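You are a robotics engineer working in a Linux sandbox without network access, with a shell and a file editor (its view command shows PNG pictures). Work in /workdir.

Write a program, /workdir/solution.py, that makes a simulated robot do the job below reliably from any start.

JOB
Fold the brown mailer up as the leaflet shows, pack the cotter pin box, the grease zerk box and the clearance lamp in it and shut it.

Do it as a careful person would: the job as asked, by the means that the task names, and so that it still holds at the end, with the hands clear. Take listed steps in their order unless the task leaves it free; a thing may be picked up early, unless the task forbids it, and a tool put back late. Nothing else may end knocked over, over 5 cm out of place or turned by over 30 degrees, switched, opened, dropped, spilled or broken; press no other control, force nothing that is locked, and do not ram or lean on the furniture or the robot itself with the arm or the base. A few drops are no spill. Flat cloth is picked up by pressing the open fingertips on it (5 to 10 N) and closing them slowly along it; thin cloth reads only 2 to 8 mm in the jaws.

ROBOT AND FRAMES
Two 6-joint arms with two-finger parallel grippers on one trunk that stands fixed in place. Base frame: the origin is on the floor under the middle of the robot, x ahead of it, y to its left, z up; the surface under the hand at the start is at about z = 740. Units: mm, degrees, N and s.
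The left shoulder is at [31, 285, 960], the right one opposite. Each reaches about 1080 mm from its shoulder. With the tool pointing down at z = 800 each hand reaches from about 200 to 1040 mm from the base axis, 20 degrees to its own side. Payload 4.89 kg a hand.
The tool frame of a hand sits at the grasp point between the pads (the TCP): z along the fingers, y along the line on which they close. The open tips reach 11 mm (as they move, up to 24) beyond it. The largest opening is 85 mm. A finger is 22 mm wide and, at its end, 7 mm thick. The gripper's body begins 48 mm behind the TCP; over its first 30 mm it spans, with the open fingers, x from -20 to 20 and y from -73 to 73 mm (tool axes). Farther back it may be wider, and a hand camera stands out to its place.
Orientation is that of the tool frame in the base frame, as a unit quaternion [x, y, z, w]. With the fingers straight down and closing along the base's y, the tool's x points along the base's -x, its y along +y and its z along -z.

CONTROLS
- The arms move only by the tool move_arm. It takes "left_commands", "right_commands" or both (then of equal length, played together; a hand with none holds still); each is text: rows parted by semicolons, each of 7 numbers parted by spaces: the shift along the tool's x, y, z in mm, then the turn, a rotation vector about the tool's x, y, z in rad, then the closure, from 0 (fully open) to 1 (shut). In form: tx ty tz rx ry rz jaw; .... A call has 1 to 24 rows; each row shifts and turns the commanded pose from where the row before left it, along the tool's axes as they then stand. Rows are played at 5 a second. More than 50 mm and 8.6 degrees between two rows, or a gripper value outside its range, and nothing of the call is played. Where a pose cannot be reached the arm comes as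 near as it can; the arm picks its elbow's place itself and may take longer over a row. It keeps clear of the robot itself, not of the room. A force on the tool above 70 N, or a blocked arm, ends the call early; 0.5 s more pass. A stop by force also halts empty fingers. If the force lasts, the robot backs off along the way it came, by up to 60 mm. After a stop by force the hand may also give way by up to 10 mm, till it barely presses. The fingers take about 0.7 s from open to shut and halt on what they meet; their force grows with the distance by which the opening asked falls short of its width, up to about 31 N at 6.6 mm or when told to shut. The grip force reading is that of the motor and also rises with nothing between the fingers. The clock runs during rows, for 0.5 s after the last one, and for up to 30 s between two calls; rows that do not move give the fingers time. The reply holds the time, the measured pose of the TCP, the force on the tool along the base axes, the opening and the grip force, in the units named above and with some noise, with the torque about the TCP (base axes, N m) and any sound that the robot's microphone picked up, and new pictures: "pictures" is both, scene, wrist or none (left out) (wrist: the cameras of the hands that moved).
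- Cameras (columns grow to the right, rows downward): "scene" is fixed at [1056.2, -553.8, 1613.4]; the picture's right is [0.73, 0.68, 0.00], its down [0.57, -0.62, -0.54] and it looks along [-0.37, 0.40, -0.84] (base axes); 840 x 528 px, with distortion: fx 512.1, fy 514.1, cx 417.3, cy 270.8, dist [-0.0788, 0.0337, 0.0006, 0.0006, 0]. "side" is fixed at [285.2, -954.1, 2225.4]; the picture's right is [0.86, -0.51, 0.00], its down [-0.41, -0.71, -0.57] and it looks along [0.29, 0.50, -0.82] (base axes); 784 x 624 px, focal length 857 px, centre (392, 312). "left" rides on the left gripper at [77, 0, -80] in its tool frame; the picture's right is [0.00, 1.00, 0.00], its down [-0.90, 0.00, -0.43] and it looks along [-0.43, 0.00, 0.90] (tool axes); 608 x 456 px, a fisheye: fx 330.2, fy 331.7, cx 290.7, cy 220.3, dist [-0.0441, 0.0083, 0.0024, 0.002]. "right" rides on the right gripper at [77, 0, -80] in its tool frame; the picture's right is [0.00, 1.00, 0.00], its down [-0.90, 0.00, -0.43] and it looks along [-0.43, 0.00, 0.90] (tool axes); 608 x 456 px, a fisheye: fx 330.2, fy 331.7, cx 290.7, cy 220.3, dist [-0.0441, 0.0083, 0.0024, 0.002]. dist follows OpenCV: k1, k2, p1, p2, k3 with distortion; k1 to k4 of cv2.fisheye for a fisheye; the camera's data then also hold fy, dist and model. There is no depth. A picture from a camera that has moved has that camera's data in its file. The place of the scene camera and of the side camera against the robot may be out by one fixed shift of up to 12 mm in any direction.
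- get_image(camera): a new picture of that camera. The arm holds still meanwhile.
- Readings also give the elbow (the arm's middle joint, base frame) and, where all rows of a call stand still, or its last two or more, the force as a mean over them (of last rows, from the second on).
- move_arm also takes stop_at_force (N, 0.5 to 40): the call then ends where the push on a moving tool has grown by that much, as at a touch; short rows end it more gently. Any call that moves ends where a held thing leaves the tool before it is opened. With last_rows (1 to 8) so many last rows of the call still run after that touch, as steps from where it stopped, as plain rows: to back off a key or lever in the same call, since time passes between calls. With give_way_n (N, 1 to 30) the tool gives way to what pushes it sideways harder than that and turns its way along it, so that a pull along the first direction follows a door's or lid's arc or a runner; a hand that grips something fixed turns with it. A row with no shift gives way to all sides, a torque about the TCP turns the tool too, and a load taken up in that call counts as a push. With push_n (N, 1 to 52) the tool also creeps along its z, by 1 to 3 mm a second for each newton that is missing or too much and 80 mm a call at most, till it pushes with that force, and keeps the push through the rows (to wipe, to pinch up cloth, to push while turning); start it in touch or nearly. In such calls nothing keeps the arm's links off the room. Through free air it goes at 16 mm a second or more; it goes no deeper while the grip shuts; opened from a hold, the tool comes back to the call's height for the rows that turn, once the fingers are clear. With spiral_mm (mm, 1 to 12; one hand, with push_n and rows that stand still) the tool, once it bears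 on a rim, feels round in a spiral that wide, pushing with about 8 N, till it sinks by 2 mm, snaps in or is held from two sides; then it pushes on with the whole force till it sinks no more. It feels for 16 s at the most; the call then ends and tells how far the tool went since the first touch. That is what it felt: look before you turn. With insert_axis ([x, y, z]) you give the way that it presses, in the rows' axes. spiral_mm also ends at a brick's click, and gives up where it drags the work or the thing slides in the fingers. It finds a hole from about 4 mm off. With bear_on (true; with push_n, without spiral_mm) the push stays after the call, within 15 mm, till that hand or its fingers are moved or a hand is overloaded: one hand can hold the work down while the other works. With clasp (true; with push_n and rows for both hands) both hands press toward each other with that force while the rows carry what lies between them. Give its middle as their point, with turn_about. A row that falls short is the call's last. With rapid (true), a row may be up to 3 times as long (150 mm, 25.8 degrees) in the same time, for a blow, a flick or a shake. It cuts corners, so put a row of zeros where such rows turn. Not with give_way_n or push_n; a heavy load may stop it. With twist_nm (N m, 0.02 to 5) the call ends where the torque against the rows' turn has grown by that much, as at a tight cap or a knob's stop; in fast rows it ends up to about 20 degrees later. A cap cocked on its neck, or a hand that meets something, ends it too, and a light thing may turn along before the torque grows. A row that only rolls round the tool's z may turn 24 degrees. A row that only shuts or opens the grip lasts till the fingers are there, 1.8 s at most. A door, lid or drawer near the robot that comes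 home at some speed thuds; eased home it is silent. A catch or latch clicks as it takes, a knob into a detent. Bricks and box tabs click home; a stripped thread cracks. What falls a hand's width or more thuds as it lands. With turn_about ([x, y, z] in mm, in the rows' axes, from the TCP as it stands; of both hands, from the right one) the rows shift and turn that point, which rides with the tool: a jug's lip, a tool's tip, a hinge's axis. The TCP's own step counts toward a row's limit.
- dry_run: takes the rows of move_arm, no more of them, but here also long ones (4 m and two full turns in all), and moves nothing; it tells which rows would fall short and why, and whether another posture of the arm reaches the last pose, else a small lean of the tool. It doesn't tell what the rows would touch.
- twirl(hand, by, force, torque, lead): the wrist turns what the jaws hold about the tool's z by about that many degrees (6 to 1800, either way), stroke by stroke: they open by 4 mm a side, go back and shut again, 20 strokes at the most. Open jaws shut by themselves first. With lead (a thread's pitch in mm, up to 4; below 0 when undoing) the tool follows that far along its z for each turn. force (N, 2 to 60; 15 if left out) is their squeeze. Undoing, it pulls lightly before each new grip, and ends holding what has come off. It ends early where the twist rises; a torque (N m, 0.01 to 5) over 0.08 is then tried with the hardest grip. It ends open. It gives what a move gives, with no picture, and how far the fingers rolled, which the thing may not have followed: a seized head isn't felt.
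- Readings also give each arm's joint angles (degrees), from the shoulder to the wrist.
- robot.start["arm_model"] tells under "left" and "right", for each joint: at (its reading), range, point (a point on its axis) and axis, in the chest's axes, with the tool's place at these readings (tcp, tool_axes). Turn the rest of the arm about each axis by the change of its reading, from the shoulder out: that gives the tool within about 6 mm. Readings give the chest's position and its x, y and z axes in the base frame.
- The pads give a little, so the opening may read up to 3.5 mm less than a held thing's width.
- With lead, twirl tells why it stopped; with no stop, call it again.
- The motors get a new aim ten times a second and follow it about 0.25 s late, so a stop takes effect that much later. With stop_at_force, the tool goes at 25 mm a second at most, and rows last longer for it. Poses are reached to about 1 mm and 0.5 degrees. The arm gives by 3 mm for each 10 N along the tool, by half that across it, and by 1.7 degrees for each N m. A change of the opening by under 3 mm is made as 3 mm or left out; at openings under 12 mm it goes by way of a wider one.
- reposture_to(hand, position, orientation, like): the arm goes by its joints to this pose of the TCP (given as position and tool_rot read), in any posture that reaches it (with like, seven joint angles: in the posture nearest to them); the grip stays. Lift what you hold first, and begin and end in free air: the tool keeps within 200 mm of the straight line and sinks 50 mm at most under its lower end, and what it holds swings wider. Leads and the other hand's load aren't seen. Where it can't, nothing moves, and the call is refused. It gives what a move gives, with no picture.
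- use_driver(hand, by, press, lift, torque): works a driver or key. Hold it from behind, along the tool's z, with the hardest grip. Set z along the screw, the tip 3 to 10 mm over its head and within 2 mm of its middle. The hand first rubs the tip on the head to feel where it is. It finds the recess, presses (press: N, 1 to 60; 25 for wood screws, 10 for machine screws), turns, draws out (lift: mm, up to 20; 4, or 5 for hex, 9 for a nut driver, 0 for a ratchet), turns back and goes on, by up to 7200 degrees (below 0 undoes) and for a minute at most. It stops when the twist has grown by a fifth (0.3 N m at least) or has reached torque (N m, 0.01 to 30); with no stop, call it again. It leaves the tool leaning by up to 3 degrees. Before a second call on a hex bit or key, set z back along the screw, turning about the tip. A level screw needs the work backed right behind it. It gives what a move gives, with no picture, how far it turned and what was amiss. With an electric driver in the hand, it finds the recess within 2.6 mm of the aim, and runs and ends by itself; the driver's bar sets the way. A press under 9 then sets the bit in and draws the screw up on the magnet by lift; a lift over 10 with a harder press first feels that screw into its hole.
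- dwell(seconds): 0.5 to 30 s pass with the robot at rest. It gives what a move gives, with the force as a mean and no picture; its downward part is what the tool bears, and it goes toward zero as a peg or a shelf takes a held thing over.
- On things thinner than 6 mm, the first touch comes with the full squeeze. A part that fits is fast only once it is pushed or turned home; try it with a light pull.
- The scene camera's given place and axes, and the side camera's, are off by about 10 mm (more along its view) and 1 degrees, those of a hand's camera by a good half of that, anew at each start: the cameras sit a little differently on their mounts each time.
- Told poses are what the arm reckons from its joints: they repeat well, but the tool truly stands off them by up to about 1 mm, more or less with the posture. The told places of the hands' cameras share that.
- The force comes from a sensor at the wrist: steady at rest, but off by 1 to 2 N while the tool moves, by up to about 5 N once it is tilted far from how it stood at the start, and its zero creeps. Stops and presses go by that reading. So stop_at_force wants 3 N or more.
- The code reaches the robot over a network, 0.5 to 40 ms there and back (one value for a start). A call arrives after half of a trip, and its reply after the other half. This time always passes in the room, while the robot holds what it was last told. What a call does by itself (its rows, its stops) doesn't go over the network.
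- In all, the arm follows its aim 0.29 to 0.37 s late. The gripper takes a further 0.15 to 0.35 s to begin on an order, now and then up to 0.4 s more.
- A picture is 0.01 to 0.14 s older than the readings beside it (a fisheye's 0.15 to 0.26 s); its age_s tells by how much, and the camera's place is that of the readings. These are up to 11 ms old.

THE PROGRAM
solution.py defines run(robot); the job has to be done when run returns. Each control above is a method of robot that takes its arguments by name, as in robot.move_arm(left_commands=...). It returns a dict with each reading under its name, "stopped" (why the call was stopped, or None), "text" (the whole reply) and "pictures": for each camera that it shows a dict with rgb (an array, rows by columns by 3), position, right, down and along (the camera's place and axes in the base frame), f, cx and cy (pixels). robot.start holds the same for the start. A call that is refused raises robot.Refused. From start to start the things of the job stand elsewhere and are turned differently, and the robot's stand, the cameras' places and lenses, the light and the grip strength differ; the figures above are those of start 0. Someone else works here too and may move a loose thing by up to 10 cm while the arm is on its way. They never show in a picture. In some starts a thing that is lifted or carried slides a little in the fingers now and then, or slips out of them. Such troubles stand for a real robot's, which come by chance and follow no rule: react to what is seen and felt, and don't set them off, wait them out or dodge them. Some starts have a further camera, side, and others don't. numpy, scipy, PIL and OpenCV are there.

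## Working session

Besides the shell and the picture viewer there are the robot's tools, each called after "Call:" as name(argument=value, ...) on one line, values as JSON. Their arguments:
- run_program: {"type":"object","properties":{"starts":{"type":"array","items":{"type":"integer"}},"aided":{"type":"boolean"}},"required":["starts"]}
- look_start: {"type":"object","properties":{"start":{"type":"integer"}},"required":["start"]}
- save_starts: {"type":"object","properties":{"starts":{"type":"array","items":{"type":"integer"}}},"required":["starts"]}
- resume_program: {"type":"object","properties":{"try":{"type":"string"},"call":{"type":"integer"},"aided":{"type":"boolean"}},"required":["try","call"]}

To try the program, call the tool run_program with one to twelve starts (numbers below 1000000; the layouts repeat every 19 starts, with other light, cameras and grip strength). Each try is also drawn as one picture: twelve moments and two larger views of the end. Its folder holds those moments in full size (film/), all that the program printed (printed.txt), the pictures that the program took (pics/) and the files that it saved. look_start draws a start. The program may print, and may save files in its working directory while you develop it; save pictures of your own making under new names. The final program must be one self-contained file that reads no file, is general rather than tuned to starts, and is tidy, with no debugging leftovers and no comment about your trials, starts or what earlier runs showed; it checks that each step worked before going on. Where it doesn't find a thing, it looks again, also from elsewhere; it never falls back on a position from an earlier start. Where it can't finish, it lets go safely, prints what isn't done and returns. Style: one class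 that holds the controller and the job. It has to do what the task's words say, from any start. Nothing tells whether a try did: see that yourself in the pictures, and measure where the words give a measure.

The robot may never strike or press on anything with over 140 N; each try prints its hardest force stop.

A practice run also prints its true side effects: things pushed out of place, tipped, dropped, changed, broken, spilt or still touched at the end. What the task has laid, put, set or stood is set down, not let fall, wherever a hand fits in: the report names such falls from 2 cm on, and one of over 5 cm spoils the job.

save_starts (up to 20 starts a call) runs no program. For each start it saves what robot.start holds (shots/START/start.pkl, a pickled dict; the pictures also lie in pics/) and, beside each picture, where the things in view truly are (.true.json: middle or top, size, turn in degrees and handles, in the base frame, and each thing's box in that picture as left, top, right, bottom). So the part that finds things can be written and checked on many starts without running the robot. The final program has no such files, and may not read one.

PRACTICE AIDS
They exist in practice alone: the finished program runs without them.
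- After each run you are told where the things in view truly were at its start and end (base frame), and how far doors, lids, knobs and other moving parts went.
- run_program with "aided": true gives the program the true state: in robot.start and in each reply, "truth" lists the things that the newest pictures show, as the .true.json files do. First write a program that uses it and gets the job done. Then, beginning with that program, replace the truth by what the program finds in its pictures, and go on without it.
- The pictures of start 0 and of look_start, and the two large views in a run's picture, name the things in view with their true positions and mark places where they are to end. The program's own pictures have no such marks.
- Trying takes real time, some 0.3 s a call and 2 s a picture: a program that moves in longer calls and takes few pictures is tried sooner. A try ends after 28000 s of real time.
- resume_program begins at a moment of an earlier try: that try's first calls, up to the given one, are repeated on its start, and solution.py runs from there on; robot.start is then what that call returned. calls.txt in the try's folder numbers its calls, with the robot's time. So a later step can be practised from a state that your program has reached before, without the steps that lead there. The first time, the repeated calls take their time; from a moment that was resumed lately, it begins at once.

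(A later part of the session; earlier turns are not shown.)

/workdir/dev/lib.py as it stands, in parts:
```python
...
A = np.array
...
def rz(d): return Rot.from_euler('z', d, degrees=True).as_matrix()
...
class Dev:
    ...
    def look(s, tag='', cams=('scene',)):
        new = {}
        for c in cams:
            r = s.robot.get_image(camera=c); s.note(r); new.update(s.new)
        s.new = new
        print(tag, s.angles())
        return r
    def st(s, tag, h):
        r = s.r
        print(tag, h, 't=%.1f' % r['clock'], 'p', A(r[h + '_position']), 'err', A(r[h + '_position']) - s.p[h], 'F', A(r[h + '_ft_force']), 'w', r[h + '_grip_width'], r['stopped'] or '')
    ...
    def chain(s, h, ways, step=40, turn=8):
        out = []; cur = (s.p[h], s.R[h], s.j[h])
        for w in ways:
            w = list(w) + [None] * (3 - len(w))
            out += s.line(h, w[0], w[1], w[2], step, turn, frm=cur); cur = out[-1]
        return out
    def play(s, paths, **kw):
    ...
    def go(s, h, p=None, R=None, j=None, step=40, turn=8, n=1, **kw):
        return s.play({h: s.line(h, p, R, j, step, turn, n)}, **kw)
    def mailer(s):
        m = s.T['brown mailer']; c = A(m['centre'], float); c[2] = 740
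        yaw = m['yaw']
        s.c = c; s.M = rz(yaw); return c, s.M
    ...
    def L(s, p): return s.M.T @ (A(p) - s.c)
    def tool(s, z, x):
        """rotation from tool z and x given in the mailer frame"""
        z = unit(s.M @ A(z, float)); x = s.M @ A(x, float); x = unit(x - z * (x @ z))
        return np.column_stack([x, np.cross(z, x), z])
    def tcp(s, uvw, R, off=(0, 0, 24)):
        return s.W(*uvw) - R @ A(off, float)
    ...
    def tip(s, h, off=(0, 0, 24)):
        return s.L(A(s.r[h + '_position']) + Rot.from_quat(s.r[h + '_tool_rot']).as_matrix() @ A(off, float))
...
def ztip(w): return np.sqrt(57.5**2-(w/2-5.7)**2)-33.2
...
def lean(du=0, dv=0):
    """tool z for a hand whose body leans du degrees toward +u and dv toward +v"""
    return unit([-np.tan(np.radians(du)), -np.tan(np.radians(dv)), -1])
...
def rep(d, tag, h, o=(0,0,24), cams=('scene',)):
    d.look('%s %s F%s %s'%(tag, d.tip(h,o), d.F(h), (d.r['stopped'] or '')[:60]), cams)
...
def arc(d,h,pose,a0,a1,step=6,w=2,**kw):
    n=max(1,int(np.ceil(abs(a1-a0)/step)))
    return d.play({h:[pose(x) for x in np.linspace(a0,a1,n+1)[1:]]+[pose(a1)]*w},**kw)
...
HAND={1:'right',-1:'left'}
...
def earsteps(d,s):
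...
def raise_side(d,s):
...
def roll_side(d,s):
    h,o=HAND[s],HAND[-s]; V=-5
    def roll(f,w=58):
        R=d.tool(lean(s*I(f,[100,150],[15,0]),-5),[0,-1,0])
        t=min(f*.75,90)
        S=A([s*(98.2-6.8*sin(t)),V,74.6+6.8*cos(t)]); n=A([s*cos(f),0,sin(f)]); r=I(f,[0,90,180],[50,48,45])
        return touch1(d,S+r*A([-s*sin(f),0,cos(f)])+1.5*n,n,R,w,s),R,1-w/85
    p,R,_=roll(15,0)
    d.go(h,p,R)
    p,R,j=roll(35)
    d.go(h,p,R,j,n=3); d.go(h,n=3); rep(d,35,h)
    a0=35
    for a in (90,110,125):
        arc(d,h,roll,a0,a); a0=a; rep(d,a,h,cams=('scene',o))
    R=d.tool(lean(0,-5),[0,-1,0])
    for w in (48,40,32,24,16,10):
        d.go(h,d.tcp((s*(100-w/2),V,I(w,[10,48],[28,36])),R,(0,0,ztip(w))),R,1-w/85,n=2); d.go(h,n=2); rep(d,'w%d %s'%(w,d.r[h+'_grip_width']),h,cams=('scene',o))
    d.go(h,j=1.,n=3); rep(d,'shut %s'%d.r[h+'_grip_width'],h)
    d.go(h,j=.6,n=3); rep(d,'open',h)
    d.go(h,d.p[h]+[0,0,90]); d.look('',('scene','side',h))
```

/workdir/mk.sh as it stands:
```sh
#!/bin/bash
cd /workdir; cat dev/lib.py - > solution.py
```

```bash
cd /workdir; tail -1 runs/025_start12/calls.txt; ./mk.sh <<'E'
def run(robot):
    d = Dev(robot); d.look(); d.mailer(); s=1; h,o=HAND[s],HAND[-s]; d.j[o]=1.; V=-3
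    R=d.tool(lean(0,-5),[0,-1,0])
    d.go(h,d.tcp((s*92,V,86),R),R,1.,n=4)
    for z in (79,78,77,76,75,74,72,70,68,66):
        d.go(h,d.tcp((s*92,V,z),R),n=2); rep(d,'z%d'%z,h,cams=('scene',o))
    d.go(h,d.p[h]+[0,0,60],j=0.); d.look('',('scene','side',h))
    d.go(h,d.tcp((40*s,0,110),R),d.tool(lean(-10*s,-5),[-s,0,0])); d.look('',(h,))
E
```

```text
168 239.9 s get_image
```

Call:
resume_program(try="025_start12", call=168, aided=true)

```text
start 12: the program ran to its end; ended at 259 s after 38 calls; force stops 0; side effects: order box front is still touched; order box lid is still touched; picture: runs/026_start12/film.png
truly, at the start (base frame, mm): brown mailer middle [646.0, -113.0, 741.0], turned -104.0 degrees; cotter pin box middle [819.0, 194.0, 748.0], turned 29.0 degrees; brown mailer inside top [650.0, -114.0, 743.0], turned -104.0 degrees; grease zerk box middle [777.0, 350.0, 748.0], turned -176.0 degrees; clearance lamp middle [792.0, -350.0, 748.0], turned -95.0 degrees; brown mailer right inner wall middle [596.0, -321.0, 741.0], turned to 0.0 degrees (shut 90.0, open 0.0); brown mailer right wall top middle [605.0, -283.0, 741.0], turned to 0.0 degrees (shut 90.0, open 0.0); brown mailer right front ear middle [529.0, -208.0, 741.0], turned to -0.0 degrees (shut 90.0, open 0.0); brown mailer right outer wall middle [614.0, -244.0, 741.0], turned to -0.0 degrees (shut 90.0, open 0.0); brown mailer right back ear middle [707.0, -251.0, 741.0], turned to 0.0 degrees (shut 90.0, open 0.0); brown mailer front wall middle [556.0, -91.0, 741.0], turned to -0.0 degrees (shut 90.0, open 0.0); brown mailer back wall middle [737.0, -135.0, 741.0], turned to -0.0 degrees (shut 90.0, open 0.0); brown mailer right lid wing middle [798.0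, -267.0, 741.0], turned to 0.0 degrees (shut 90.0, open 0.0); brown mailer left inner wall middle [697.0, 95.0, 741.0], turned to 0.0 degrees (shut 90.0, open 0.0); brown mailer lid middle [825.0, -157.0, 741.0], turned to -0.0 degrees (shut 90.0, open 0.0); brown mailer left front ear middle [585.0, 25.0, 741.0], turned to -0.0 degrees (shut 90.0, open 0.0)
truly, at the end (base frame, mm): brown mailer middle [574.0, -40.0, 742.0], turned -89.0 degrees; cotter pin box middle [819.0, 194.0, 748.0], turned 29.0 degrees; brown mailer inside top [578.0, -40.0, 743.0], turned -89.0 degrees; grease zerk box middle [777.0, 350.0, 748.0], turned -176.0 degrees; clearance lamp middle [792.0, -350.0, 748.0], turned -95.0 degrees; brown mailer front wall middle [517.0, -40.0, 778.0], turned to 89.8 degrees (shut 90.0, open 0.0); brown mailer left front ear middle [511.0, 79.0, 777.0], turned to -8.9 degrees (shut 90.0, open 0.0); brown mailer lid middle [639.0, -39.0, 869.0], turned to -3.6 degrees (shut 90.0, open 0.0); brown mailer right wall top middle [575.0, -135.0, 814.0], turned to 93.3 degrees (shut 90.0, open 0.0); brown mailer right lid wing middle [640.0, -153.0, 869.0], turned to 1.4 degrees (shut 90.0, open 0.0); brown mailer right inner wall middle [575.0, -131.0, 778.0], turned to 86.1 degrees (shut 90.0, open 0.0); brown mailer right outer wall middle [575.0, -138.0, 778.0], turned to 89.6 degrees (shut 90.0, open 0.0); brown mailer left outer wall middle [572.0, 95.0, 742.0], turned to 0.3 degrees (shut 90.0, open 0.0); brown mailer right front ear middle [544.0, -135.0, 777.0], turned to 89.5 degrees (shut 90.0, open 0.0); brown mailer right back ear middle [608.0, -134.0, 778.0], turned to 89.5 degrees (shut 90.0, open 0.0); brown mailer tuck flap middle [647.0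, -39.0, 956.0], turned to 1.1 degrees (shut 90.0, open 0.0)
truly, parts that move: brown mailer right inner wall turns from 90 (shut) to 0 (open) degrees: 0 at the start, 0 to 109.8 on the way, 86.1 at the end; brown mailer right wall top turns from 90 (shut) to 0 (open) degrees: 0 at the start, 0 to 94.2 on the way, 93.3 at the end; brown mailer right front ear turns from 90 (shut) to 0 (open) degrees: -0 at the start, -0 to 90.2 on the way, 89.5 at the end; brown mailer right outer wall turns from 90 (shut) to 0 (open) degrees: -0 at the start, -0 to 90.3 on the way, 89.6 at the end; brown mailer right back ear turns from 90 (shut) to 0 (open) degrees: 0 at the start, 0 to 90.6 on the way, 89.5 at the end; brown mailer front wall turns from 90 (shut) to 0 (open) degrees: -0 at the start, -0 to 90 on the way, 89.8 at the end; brown mailer back wall turns from 90 (shut) to 0 (open) degrees: -0 at the start, -0 to 88 on the way, 88 at the end; brown mailer right lid wing turns from 90 (shut) to 0 (open) degrees: 0 at the start, 0 to 1.5 on the way, 1.4 at the end
 F=90 B=84 lfe=-9 rfe=90 rbe=90 lo=0 ro=90 rt=75 ri=105 LID=1 rw=1 | [573.0, -40.0, 742.0] yaw -89.0 tilt 0
z79 [92.2 -3.1 78.9] F[ 0.3  0.4 -0.1]  F=90 B=84 lfe=-9 rfe=90 rbe=90 lo=0 ro=90 rt=75 ri=104 LID=1 rw=1 | [573.0, -40.0, 742.0] yaw -89.0 tilt 0
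z78 [92.  -3.  78.2] F[0.  0.1 0.7]  F=90 B=84 lfe=-9 rfe=90 rbe=90 lo=0 ro=90 rt=76 ri=104 LID=1 rw=1 | [573.0, -40.0, 742.0] yaw -89.0 tilt 0
z77 [91.9 -3.  77.7] F[0.2 0.4 2.3]  F=90 B=84 lfe=-9 rfe=90 rbe=90 lo=0 ro=90 rt=79 ri=100 LID=1 rw=1 | [574.0, -40.0, 742.0] yaw -89.0 tilt 0
   >> ['heard: click, click']
z76 [92.1 -3.1 77.3] F[ 0.2 -0.1  4.9]  F=90 B=88 lfe=-9 rfe=90 rbe=90 lo=0 ro=90 rt=80 ri=99 LID=1 rw=1 | [573.0, -40.0, 742.0] yaw -89.0 tilt 0
z75 [92.  -3.1 77.2] F[ 0.5 -0.8  7.5]  F=90 B=88 lfe=-9 rfe=90 rbe=90 lo=0 ro=90 rt=80 ri=99 LID=1 rw=1 | [573.0, -40.0, 742.0] yaw -89.0 tilt 0
z74 [92.  -3.1 77.2] F[ 0.6 -0.5  7.5]  F=90 B=88 lfe=-9 rfe=90 rbe=90 lo=0 ro=90 rt=80 ri=99 LID=1 rw=1 | [573.0, -40.0, 742.0] yaw -89.0 tilt 0
z72 [91.7 -3.  77. ] F[ 0.1 -1.5 11.6]  F=90 B=88 lfe=-9 rfe=90 rbe=90 lo=0 ro=90 rt=80 ri=99 LID=1 rw=1 | [573.0, -40.0, 742.0] yaw -89.0 tilt 0
   off right 6.514923818860451
z70 [91.5 -2.8 76.5] F[ 0.  -4.2 16.6]  F=90 B=88 lfe=-9 rfe=90 rbe=90 lo=0 ro=90 rt=84 ri=96 LID=1 rw=1 | [573.0, -40.0, 742.0] yaw -89.0 tilt 0
   off right 8.039524771646397
z68 [91.1 -2.9 76. ] F[ 0.  -3.3 19.7]  F=90 B=88 lfe=-9 rfe=90 rbe=90 lo=0 ro=90 rt=90 ri=90 LID=1 rw=1 | [574.0, -40.0, 742.0] yaw -89.0 tilt 0
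   off right 9.631521465504308
z66 [91.1 -2.9 75.6] F[-0.8 -3.3 22.5]  F=90 B=88 lfe=-9 rfe=90 rbe=90 lo=0 ro=90 rt=94 ri=86 LID=1 rw=1 | [573.0, -40.0, 742.0] yaw -89.0 tilt 0
 F=90 B=88 lfe=-9 rfe=90 rbe=90 lo=0 ro=90 rt=93 ri=86 LID=1 rw=1 | [573.0, -40.0, 742.0] yaw -89.0 tilt 0
 F=90 lfe=-9 rfe=90 rbe=90 lo=0 ro=90 rt=93 ri=86 LID=-4 rw=1 tuck=1 | [574.0, -40.0, 742.0] yaw -89.0 tilt 0
```

```bash
cd /workdir; python3 - <<'E'
s=open('dev/lib.py').read()
a=s.index("    a0=35\n    for a in (90,110,125)")
s=s[:a]+'''    arc(d,h,roll,35,125); rep(d,125,h,cams=('scene',o))
    R=d.tool(lean(0,-5),[0,-1,0])
    for w,z in ((46,32),(37,24),(29,17),(20,13),(10,14)):
        d.go(h,d.tcp((s*(100-w/2),V,z),R,(0,0,ztip(w))),R,1-w/85,n=2); d.go(h,n=1)
    d.go(h,j=1.,n=3); rep(d,'shut %s'%d.r[h+'_grip_width'],h)
    d.go(h,j=.7,n=3); rep(d,'open',h)
    d.go(h,d.tcp((s*95,V,90),R)); d.go(h,d.tcp((s*90,V,84),R),j=1.,n=4)
    d.go(h,d.tcp((s*90,V,65),R),step=1.5,stop_at_force=20); rep(d,'pressed',h)
    d.go(h,d.p[h]+[0,0,50]); d.look('',('scene',))
def grip_front(d,s):
    o=HAND[-s]; RL=d.tool(lean(-25*s,0),[-s,0,0])
    d.play({o:d.chain(o,[(d.tcp((-110*s,-58,140),RL),RL,.55),(d.tcp((-70*s,-58,110),RL),),(d.tcp((-38*s,-57,37),RL),)])})
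    d.go(o,j=1.,n=2); d.go(o,d.tcp((-38*s,-56.5,36),RL),n=2); rep(d,'grip',o); d.mailer()
def ungrip(d,o):
    d.go(o,j=.6,n=3); d.go(o,d.p[o]-d.R[o][:,2]*90)
'''
open('dev/lib.py','w').write(s)
E
./mk.sh <<'E'
def run(robot):
    d = Dev(robot); d.look(); d.mailer(); d.j['left']=1.
    ungrip(d,'left'); d.go('left',d.p['left']+d.M@[-120,0,0])
    s=-1; grip_front(d,s); earsteps(d,s); raise_side(d,s); roll_side(d,s); ungrip(d,'right'); d.look('',('scene','side','left','right'))
E
tail -4 runs/026_start12/calls.txt
```

```text
203 255.3 s get_image
204 255.3 s get_image
205 258.6 s move_arm
206 258.7 s get_image
```

Call:
resume_program(try="026_start12", call=204, aided=true)

```text
start 12: the program ran to its end; ended at 345 s after 62 calls; force stops 0; side effects: none; picture: runs/027_start12/film.png
truly, at the start (base frame, mm): brown mailer middle [646.0, -113.0, 741.0], turned -104.0 degrees; cotter pin box middle [819.0, 194.0, 748.0], turned 29.0 degrees; brown mailer inside top [650.0, -114.0, 743.0], turned -104.0 degrees; grease zerk box middle [777.0, 350.0, 748.0], turned -176.0 degrees; clearance lamp middle [792.0, -350.0, 748.0], turned -95.0 degrees; brown mailer right inner wall middle [596.0, -321.0, 741.0], turned to 0.0 degrees (shut 90.0, open 0.0); brown mailer right wall top middle [605.0, -283.0, 741.0], turned to 0.0 degrees (shut 90.0, open 0.0); brown mailer right front ear middle [529.0, -208.0, 741.0], turned to -0.0 degrees (shut 90.0, open 0.0); brown mailer right outer wall middle [614.0, -244.0, 741.0], turned to -0.0 degrees (shut 90.0, open 0.0); brown mailer right back ear middle [707.0, -251.0, 741.0], turned to 0.0 degrees (shut 90.0, open 0.0); brown mailer front wall middle [556.0, -91.0, 741.0], turned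 to -0.0 degrees (shut 90.0, open 0.0); brown mailer back wall middle [737.0, -135.0, 741.0], turned to -0.0 degrees (shut 90.0, open 0.0); brown mailer right lid wing middle [798.0, -267.0, 741.0], turned to 0.0 degrees (shut 90.0, open 0.0); brown mailer left inner wall middle [697.0, 95.0, 741.0], turned to 0.0 degrees (shut 90.0, open 0.0); brown mailer lid middle [825.0, -157.0, 741.0], turned to -0.0 degrees (shut 90.0, open 0.0); brown mailer left front ear middle [585.0, 25.0, 741.0], turned to -0.0 degrees (shut 90.0, open 0.0)
truly, at the end (base frame, mm): brown mailer middle [572.0, -40.0, 741.0], turned -89.0 degrees; cotter pin box middle [819.0, 194.0, 748.0], turned 29.0 degrees; brown mailer inside top [576.0, -40.0, 743.0], turned -89.0 degrees; grease zerk box middle [777.0, 350.0, 748.0], turned -176.0 degrees; clearance lamp middle [792.0, -350.0, 748.0], turned -95.0 degrees; brown mailer left lid wing middle [628.0, 75.0, 869.0], turned to 0.0 degrees (shut 90.0, open 0.0); brown mailer left wall top middle [571.0, 55.0, 814.0], turned to 94.3 degrees (shut 90.0, open 0.0); brown mailer right wall top middle [574.0, -135.0, 814.0], turned to 93.3 degrees (shut 90.0, open 0.0); brown mailer left inner wall middle [571.0, 52.0, 778.0], turned to 85.2 degrees (shut 90.0, open 0.0); brown mailer left outer wall middle [571.0, 59.0, 778.0], turned to 89.6 degrees (shut 90.0, open 0.0); brown mailer lid middle [630.0, -39.0, 869.0], turned to 0.6 degrees (shut 90.0, open 0.0); brown mailer left front ear middle [540.0, 55.0, 777.0], turned to 89.5 degrees (shut 90.0, open 0.0); brown mailer right inner wall middle [574.0, -131.0, 778.0], turned to 86.2 degrees (shut 90.0, open 0.0); brown mailer right lid wing middle [631.0, -153.0, 869.0], turned to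 1.4 degrees (shut 90.0, open 0.0); brown mailer right outer wall middle [574.0, -138.0, 778.0], turned to 89.6 degrees (shut 90.0, open 0.0); brown mailer left back ear middle [603.0, 56.0, 777.0], turned to 89.6 degrees (shut 90.0, open 0.0)
truly, parts that move: brown mailer right inner wall turns from 90 (shut) to 0 (open) degrees: 0 at the start, 0 to 104.6 on the way, 86.2 at the end; brown mailer right wall top turns from 90 (shut) to 0 (open) degrees: 0 at the start, 0 to 94.2 on the way, 93.3 at the end; brown mailer right front ear turns from 90 (shut) to 0 (open) degrees: -0 at the start, -0 to 89.8 on the way, 89.5 at the end; brown mailer right outer wall turns from 90 (shut) to 0 (open) degrees: -0 at the start, -0 to 90.2 on the way, 89.6 at the end; brown mailer right back ear turns from 90 (shut) to 0 (open) degrees: 0 at the start, 0 to 89.8 on the way, 89.5 at the end; brown mailer front wall turns from 90 (shut) to 0 (open) degrees: -0 at the start, -0 to 90.1 on the way, 90.1 at the end; brown mailer back wall turns from 90 (shut) to 0 (open) degrees: -0 at the start, -0 to 88.9 on the way, 88.9 at the end; brown mailer right lid wing turns from 90 (shut) to 0 (open) degrees: 0 at the start, 0 to 1.4 on the way, 1.4 at the end
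 lo=0 ro=90 rt=93 ri=86 LID=1 rw=1 | [573.0, -40.0, 742.0] yaw -89.0 tilt 0
grip [ 38.  -56.4  36.7] F[0.3 0.1 3.2]  F=90 B=88 lfe=-9 rfe=90 rbe=90 li=0 ro=90 rt=93 ri=86 LID=1 rw=1 | [573.0, -40.0, 742.0] yaw -89.0 tilt 0
back ear [-61.3  43.8  36.9] F[-0.9 -2.4  0.1]  F=90 B=89 rfe=90 lbe=172 rbe=90 lo=0 ro=90 rt=93 ri=86 LID=1 lw=0 | [575.0, -41.0, 741.0] yaw -90.0 tilt 0
rest [-118.1   21.5   20.4] F[ 0.7  0.8 -1.2]  F=90 lfe=-9 rfe=90 lbe=101 rbe=90 lo=0 lt=0 li=0 ro=90 rt=93 ri=86 | [573.0, -40.0, 742.0] yaw -89.0 tilt 0
front ear [-65.2 -28.8  46.1] F[-0.6  1.3 -0.7]  F=90 B=89 lfe=155 rfe=90 lbe=101 rbe=90 lo=0 ro=90 rt=93 ri=86 lw=0 | [573.0, -40.0, 742.0] yaw -89.0 tilt 0
rest [-118.8  -24.6   45.6] F[ 0.8  1.3 -0.8]  F=90 lfe=89 rfe=90 lbe=101 rbe=90 lo=0 lt=0 ro=90 rt=93 ri=86 lw=0 | [573.0, -40.0, 742.0] yaw -89.0 tilt 0
tilted [-284.9  -25.7   15.1] F[ 0.6  1.5 -0.8]  F=90 B=89 lfe=89 rfe=90 rbe=90 lt=0 li=0 ro=90 rt=93 ri=86 LID=1 | [573.0, -41.0, 755.0] yaw -89.0 tilt 8
on finger [-239.9  -25.5   15.3] F[-0.6  0.5 -1.2]  F=90 B=89 rfe=90 rbe=90 lo=10 lt=5 li=5 ro=90 rt=93 ri=86 LID=1 | [573.0, -40.0, 742.0] yaw -89.0 tilt 0
97 [-88.3 -25.9 126.7] F[-0.6  1.7 -0.4]  F=90 lfe=90 rfe=90 rbe=90 lo=90 lt=8 li=7 ro=90 rt=93 ri=86 lw=0 | [573.0, -40.0, 742.0] yaw -89.0 tilt 0
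35 [-100.7   -5.4  111.1] F[-1.1  0.2  1.1]  F=90 lfe=90 rfe=90 rbe=90 lo=90 lt=20 li=13 ro=90 rt=93 ri=86 lw=0 | [573.0, -40.0, 742.0] yaw -89.0 tilt 0
125 [-81.9  -4.9  43.4] F[0.5 1.8 2. ]  F=90 lfe=90 rfe=90 lbe=99 lo=90 lt=89 li=33 ro=90 rt=93 ri=86 lw=0 | [573.0, -40.0, 742.0] yaw -89.0 tilt 0
   >> ['heard: click, click', 'stopped in row 1 (left hand): the held thing left the tool; the commanded pose is now the measured one']
shut 9.1 [-94.9  -5.   14.1] F[-1.  -0.2 -0.3]  F=90 lfe=90 rfe=90 lbe=90 rbe=90 lo=90 lt=81 li=99 ro=90 rt=93 ri=86 | [573.0, -40.0, 742.0] yaw -89.0 tilt 0
open [-94.9  -5.   14.1] F[ 0.2 -0.  -0.5]  F=90 lfe=90 rfe=90 lbe=90 rbe=90 lo=90 lt=81 li=98 ro=90 rt=93 ri=86 | [573.0, -40.0, 742.0] yaw -89.0 tilt 0
pressed [-89.4  -4.7  75.6] F[ 0.3 -0.8  3.5] stopped in row 13 (left hand): the force on the tool changed F=90 lfe=90 rfe=90 lbe=90 lo=90 lt=95 li=86 ro=90 rt=93 ri=86 lw=0 | [573.0, -40.0, 742.0] yaw -89.0 tilt 0
 F=90 rfe=90 rbe=90 lo=90 lt=94 li=85 ro=90 rt=93 ri=86 LID=1 lw=0 | [573.0, -40.0, 742.0] yaw -89.0 tilt 0
 lfe=90 rfe=90 lbe=90 lo=90 lt=94 li=85 ro=90 rt=93 ri=86 LID=1 lw=0 rw=1 tuck=1 | [572.0, -40.0, 741.0] yaw -89.0 tilt 0
```

```bash
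cd /workdir; cat >> dev/lib.py <<'E'
def pack(d,h,name,u0,u1):
    t=d.T[name]; L,W,H=t['size']; c=A([*t['centre'][:2],740.]); yaw=(t['yaw']+90)%180-90
    RP=d.tool(lean(0,-12),[0,-1,0]); R=rz(yaw-(d.T['brown mailer']['yaw']+90))@RP
    off=A([0,0,ztip(W)]); j=lambda w:1-w/85; z=5
    d.play({h:d.chain(h,[([*d.p[h][:2],max(d.p[h][2],1020)],None,j(W+24)),(c+[0,0,280],R),(c+[0,0,z]-R@off,)])})
    d.go(h,j=j(W-2.5),n=3); d.st('gripped',h); print(d.r[h+'_finger_force'])
    d.play({h:d.chain(h,[(d.p[h]+[0,0,130],),(d.tcp((-170*(1 if h=='left' else -1),-30,130),RP,off),RP),(d.tcp((u0,-10,110),RP,off),),(d.tcp((u0,4,z+3+8),RP,off),)])}); d.st('over',h)
    d.go(h,d.tcp((u0,4,z+3-2),RP,off),step=1,stop_at_force=3); d.st('down',h); print(d.tip(h,off))
    d.go(h,j=j(W+8),n=3); d.go(h,d.p[h]+[0,0,25])
    if u1!=u0:
        k=np.sign(u1); d.go(h,j=1.,n=3)
        d.play({h:d.chain(h,[(d.tcp((u0-k*(W/2+18),4,32),RP),),(d.tcp((u0-k*(W/2+18),4,9),RP),),(d.tcp((u1-k*(W/2+11),4,9),RP),),(d.tcp((u1-k*(W/2+16),4,12),RP),)],step=8)})
    d.play({h:d.chain(h,[(d.tcp((0,-15,110),RP),),(d.tcp((-220*(1 if h=='left' else -1),-30,150),RP),)])})
    d.look('',('scene','side',h)); t=d.T[name]; print(name,d.L(t['centre']),t['yaw'],t['tilt'])
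E
./mk.sh <<'E'
def run(robot):
    d = Dev(robot); d.look('',('scene','side')); d.mailer()
    d.go('right',d.p['right']+d.M@[170,0,40])
    pack(d,'left','cotter pin box',-15,-48); pack(d,'left','grease zerk box',15,50); pack(d,'right','clearance lamp',2,2)
E
tail -1 runs/027_start12/calls.txt
```

```text
266 344.6 s get_image
```

Call:
resume_program(try="027_start12", call=266, aided=true)

```text
start 12: the program ran to its end; ended at 475 s after 49 calls; force stops 0; side effects: none; picture: runs/028_start12/film.png
truly, at the start (base frame, mm): brown mailer middle [646.0, -113.0, 741.0], turned -104.0 degrees; cotter pin box middle [819.0, 194.0, 748.0], turned 29.0 degrees; brown mailer inside top [650.0, -114.0, 743.0], turned -104.0 degrees; grease zerk box middle [777.0, 350.0, 748.0], turned -176.0 degrees; clearance lamp middle [792.0, -350.0, 748.0], turned -95.0 degrees; brown mailer right inner wall middle [596.0, -321.0, 741.0], turned to 0.0 degrees (shut 90.0, open 0.0); brown mailer right wall top middle [605.0, -283.0, 741.0], turned to 0.0 degrees (shut 90.0, open 0.0); brown mailer right front ear middle [529.0, -208.0, 741.0], turned to -0.0 degrees (shut 90.0, open 0.0); brown mailer right outer wall middle [614.0, -244.0, 741.0], turned to -0.0 degrees (shut 90.0, open 0.0); brown mailer right back ear middle [707.0, -251.0, 741.0], turned to 0.0 degrees (shut 90.0, open 0.0); brown mailer front wall middle [556.0, -91.0, 741.0], turned to -0.0 degrees (shut 90.0, open 0.0); brown mailer back wall middle [737.0, -135.0, 741.0], turned to -0.0 degrees (shut 90.0, open 0.0); brown mailer right lid wing middle [798.0, -267.0, 741.0], turned to 0.0 degrees (shut 90.0, open 0.0); brown mailer left inner wall middle [697.0,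 95.0, 741.0], turned to 0.0 degrees (shut 90.0, open 0.0); brown mailer lid middle [825.0, -157.0, 741.0], turned to -0.0 degrees (shut 90.0, open 0.0); brown mailer left front ear middle [585.0, 25.0, 741.0], turned to -0.0 degrees (shut 90.0, open 0.0)
truly, at the end (base frame, mm): brown mailer middle [510.0, -56.0, 742.0], turned -91.0 degrees; cotter pin box middle [747.0, 171.0, 748.0], turned 29.0 degrees; brown mailer inside top [514.0, -56.0, 743.0], turned -91.0 degrees; grease zerk box middle [776.0, 348.0, 748.0], turned -177.0 degrees; clearance lamp middle [627.0, -35.0, 748.0], turned 6.0 degrees; brown mailer right lid wing middle [535.0, -170.0, 861.0], turned to -1.3 degrees (shut 90.0, open 0.0); brown mailer left lid wing middle [538.0, 58.0, 861.0], turned to -1.3 degrees (shut 90.0, open 0.0); brown mailer right wall top middle [509.0, -151.0, 814.0], turned to 93.6 degrees (shut 90.0, open 0.0); brown mailer left wall top middle [511.0, 39.0, 814.0], turned to 94.8 degrees (shut 90.0, open 0.0); brown mailer right outer wall middle [509.0, -154.0, 778.0], turned to 89.6 degrees (shut 90.0, open 0.0); brown mailer right back ear middle [539.0, -151.0, 776.0], turned to 89.5 degrees (shut 90.0, open 0.0); brown mailer right inner wall middle [509.0, -147.0, 778.0], turned to 85.9 degrees (shut 90.0, open 0.0); brown mailer left outer wall middle [511.0, 43.0, 778.0], turned to 89.7 degrees (shut 90.0, open 0.0); brown mailer left back ear middle [541.0, 39.0, 776.0], turned to 89.5 degrees (shut 90.0, open 0.0); brown mailer left inner wall middle [511.0, 36.0, 778.0], turned to 84.6 degrees (shut 90.0, open 0.0); brown mailer left front ear middle [479.0, 40.0, 777.0], turned to 89.5 degrees (shut 90.0, open 0.0)
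truly, parts that move: brown mailer right inner wall turns from 90 (shut) to 0 (open) degrees: 0 at the start, 0 to 86.4 on the way, 85.9 at the end; brown mailer right wall top turns from 90 (shut) to 0 (open) degrees: 0 at the start, 0 to 94.5 on the way, 93.6 at the end; brown mailer right front ear turns from 90 (shut) to 0 (open) degrees: -0 at the start, -0 to 89.5 on the way, 89.5 at the end; brown mailer right outer wall turns from 90 (shut) to 0 (open) degrees: -0 at the start, -0 to 89.6 on the way, 89.6 at the end; brown mailer right back ear turns from 90 (shut) to 0 (open) degrees: 0 at the start, 0 to 89.5 on the way, 89.5 at the end; brown mailer front wall turns from 90 (shut) to 0 (open) degrees: -0 at the start, -0 to 90.1 on the way, 90.1 at the end; brown mailer back wall turns from 90 (shut) to 0 (open) degrees: -0 at the start, -0 to 91.1 on the way, 90.9 at the end; brown mailer right lid wing turns from 90 (shut) to 0 (open) degrees: 0 at the start, -1.3 to 1.4 on the way, -1.3 at the end
 lfe=90 rfe=90 lo=90 lt=94 li=85 ro=90 rt=93 ri=86 LID=1 lw=0 rw=1 | [572.0, -40.0, 741.0] yaw -89.0 tilt 0
gripped left t=352.6 p [815.  191.  765.5] err [-0.1 -0.9 -0.3] F [0.1 0.2 0.8] w 46.0 
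0.1
over left t=357.0 p [571.8 -26.1 777.4] err [ 0.5 -1.1  0.6] F [-0.3 -0.4 -0.2] w 46.0 
down left t=359.7 p [572.  -26.3 766.9] err [ 0.7 -1.3  0.1] F [-0.2 -0.8  1. ] w 46.0 
[-13.8   4.6   6. ]
 lfe=90 rfe=90 lbe=90 rbe=90 lo=90 lt=94 li=85 ro=90 rt=93 ri=86 lw=1 rw=1 | [572.0, -41.0, 741.0] yaw -89.0 tilt 0
cotter pin box [-207.9  178.7    8. ] 29.0 0
gripped left t=376.8 p [771.5 348.5 766. ] err [-0.9 -1.2 -0.5] F [ 0.  -0.4  0.6] w 43.5 
9.0
   >> ['stopped in row 5 (left hand): the held thing left the tool; the commanded pose is now the measured one']
over left t=378.3 p [754.6 333.  895.1] err [0. 0. 0.] F [ 0.5  0.8 -0.2] w 42.0 stopped in row 5 (left hand): the held thing left the tool; the commanded pose is now the measured one
   off left 5.15933465558374
   off left 6.2201592326714135
   off left 7.372033097127395
   off left 8.59151999391323
   off left 9.952423311165381
   off left 10.546015855987152
   off left 11.826079158638468
down left t=441.8 p [647.  105.9 813.1] err [0. 0. 0.] F [ 0.4 -0.3  0.2] w 42.0 stopped in row 13 (left hand): the force on the tool changed by as much as was asked; the commanded pose now lies on the row's line, as far along as the tool got
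[-144.8   82.    51.6]
   off left 14.786696406065538
   off left 11.861378936568526
 F=90 B=91 rbe=90 lt=94 ro=90 rt=93 ri=86 LID=8 lw=2 rw=1 tuck=1 | [505.0, -175.0, 741.0] yaw -78.0 tilt 0
grease zerk box [-384.4  210.7    8. ] -177.0 0
gripped right t=462.8 p [ 789.7 -355.9  768.5] err [-1.  -1.2  0.5] F [ 1.1 -0.4  2. ] w 30.8 
17.8
   off right 29.235170943057007
over right t=468.6 p [574.3 -39.7 808. ] err [ 3.2  2.3 29. ] F [-2.4 -1.9 61.5] w 30.0 
down right t=469.2 p [574.4 -39.  809.8] err [0. 0. 0.] F [-2.4 -2.6  6.5] w 30.0 stopped in row 1 (right hand): the force on the tool changed by as much as was asked; the commanded pose now lies on the row's line, as far along as the tool got
[-1.3  7.1 46.7]
 lfe=90 lbe=90 rbe=90 lo=90 lt=95 li=85 ro=90 rt=94 ri=86 lw=-1 rw=-1 | [510.0, -56.0, 742.0] yaw -91.0 tilt 0
clearance lamp [-4.  55.1  8. ] 6.0 180
```

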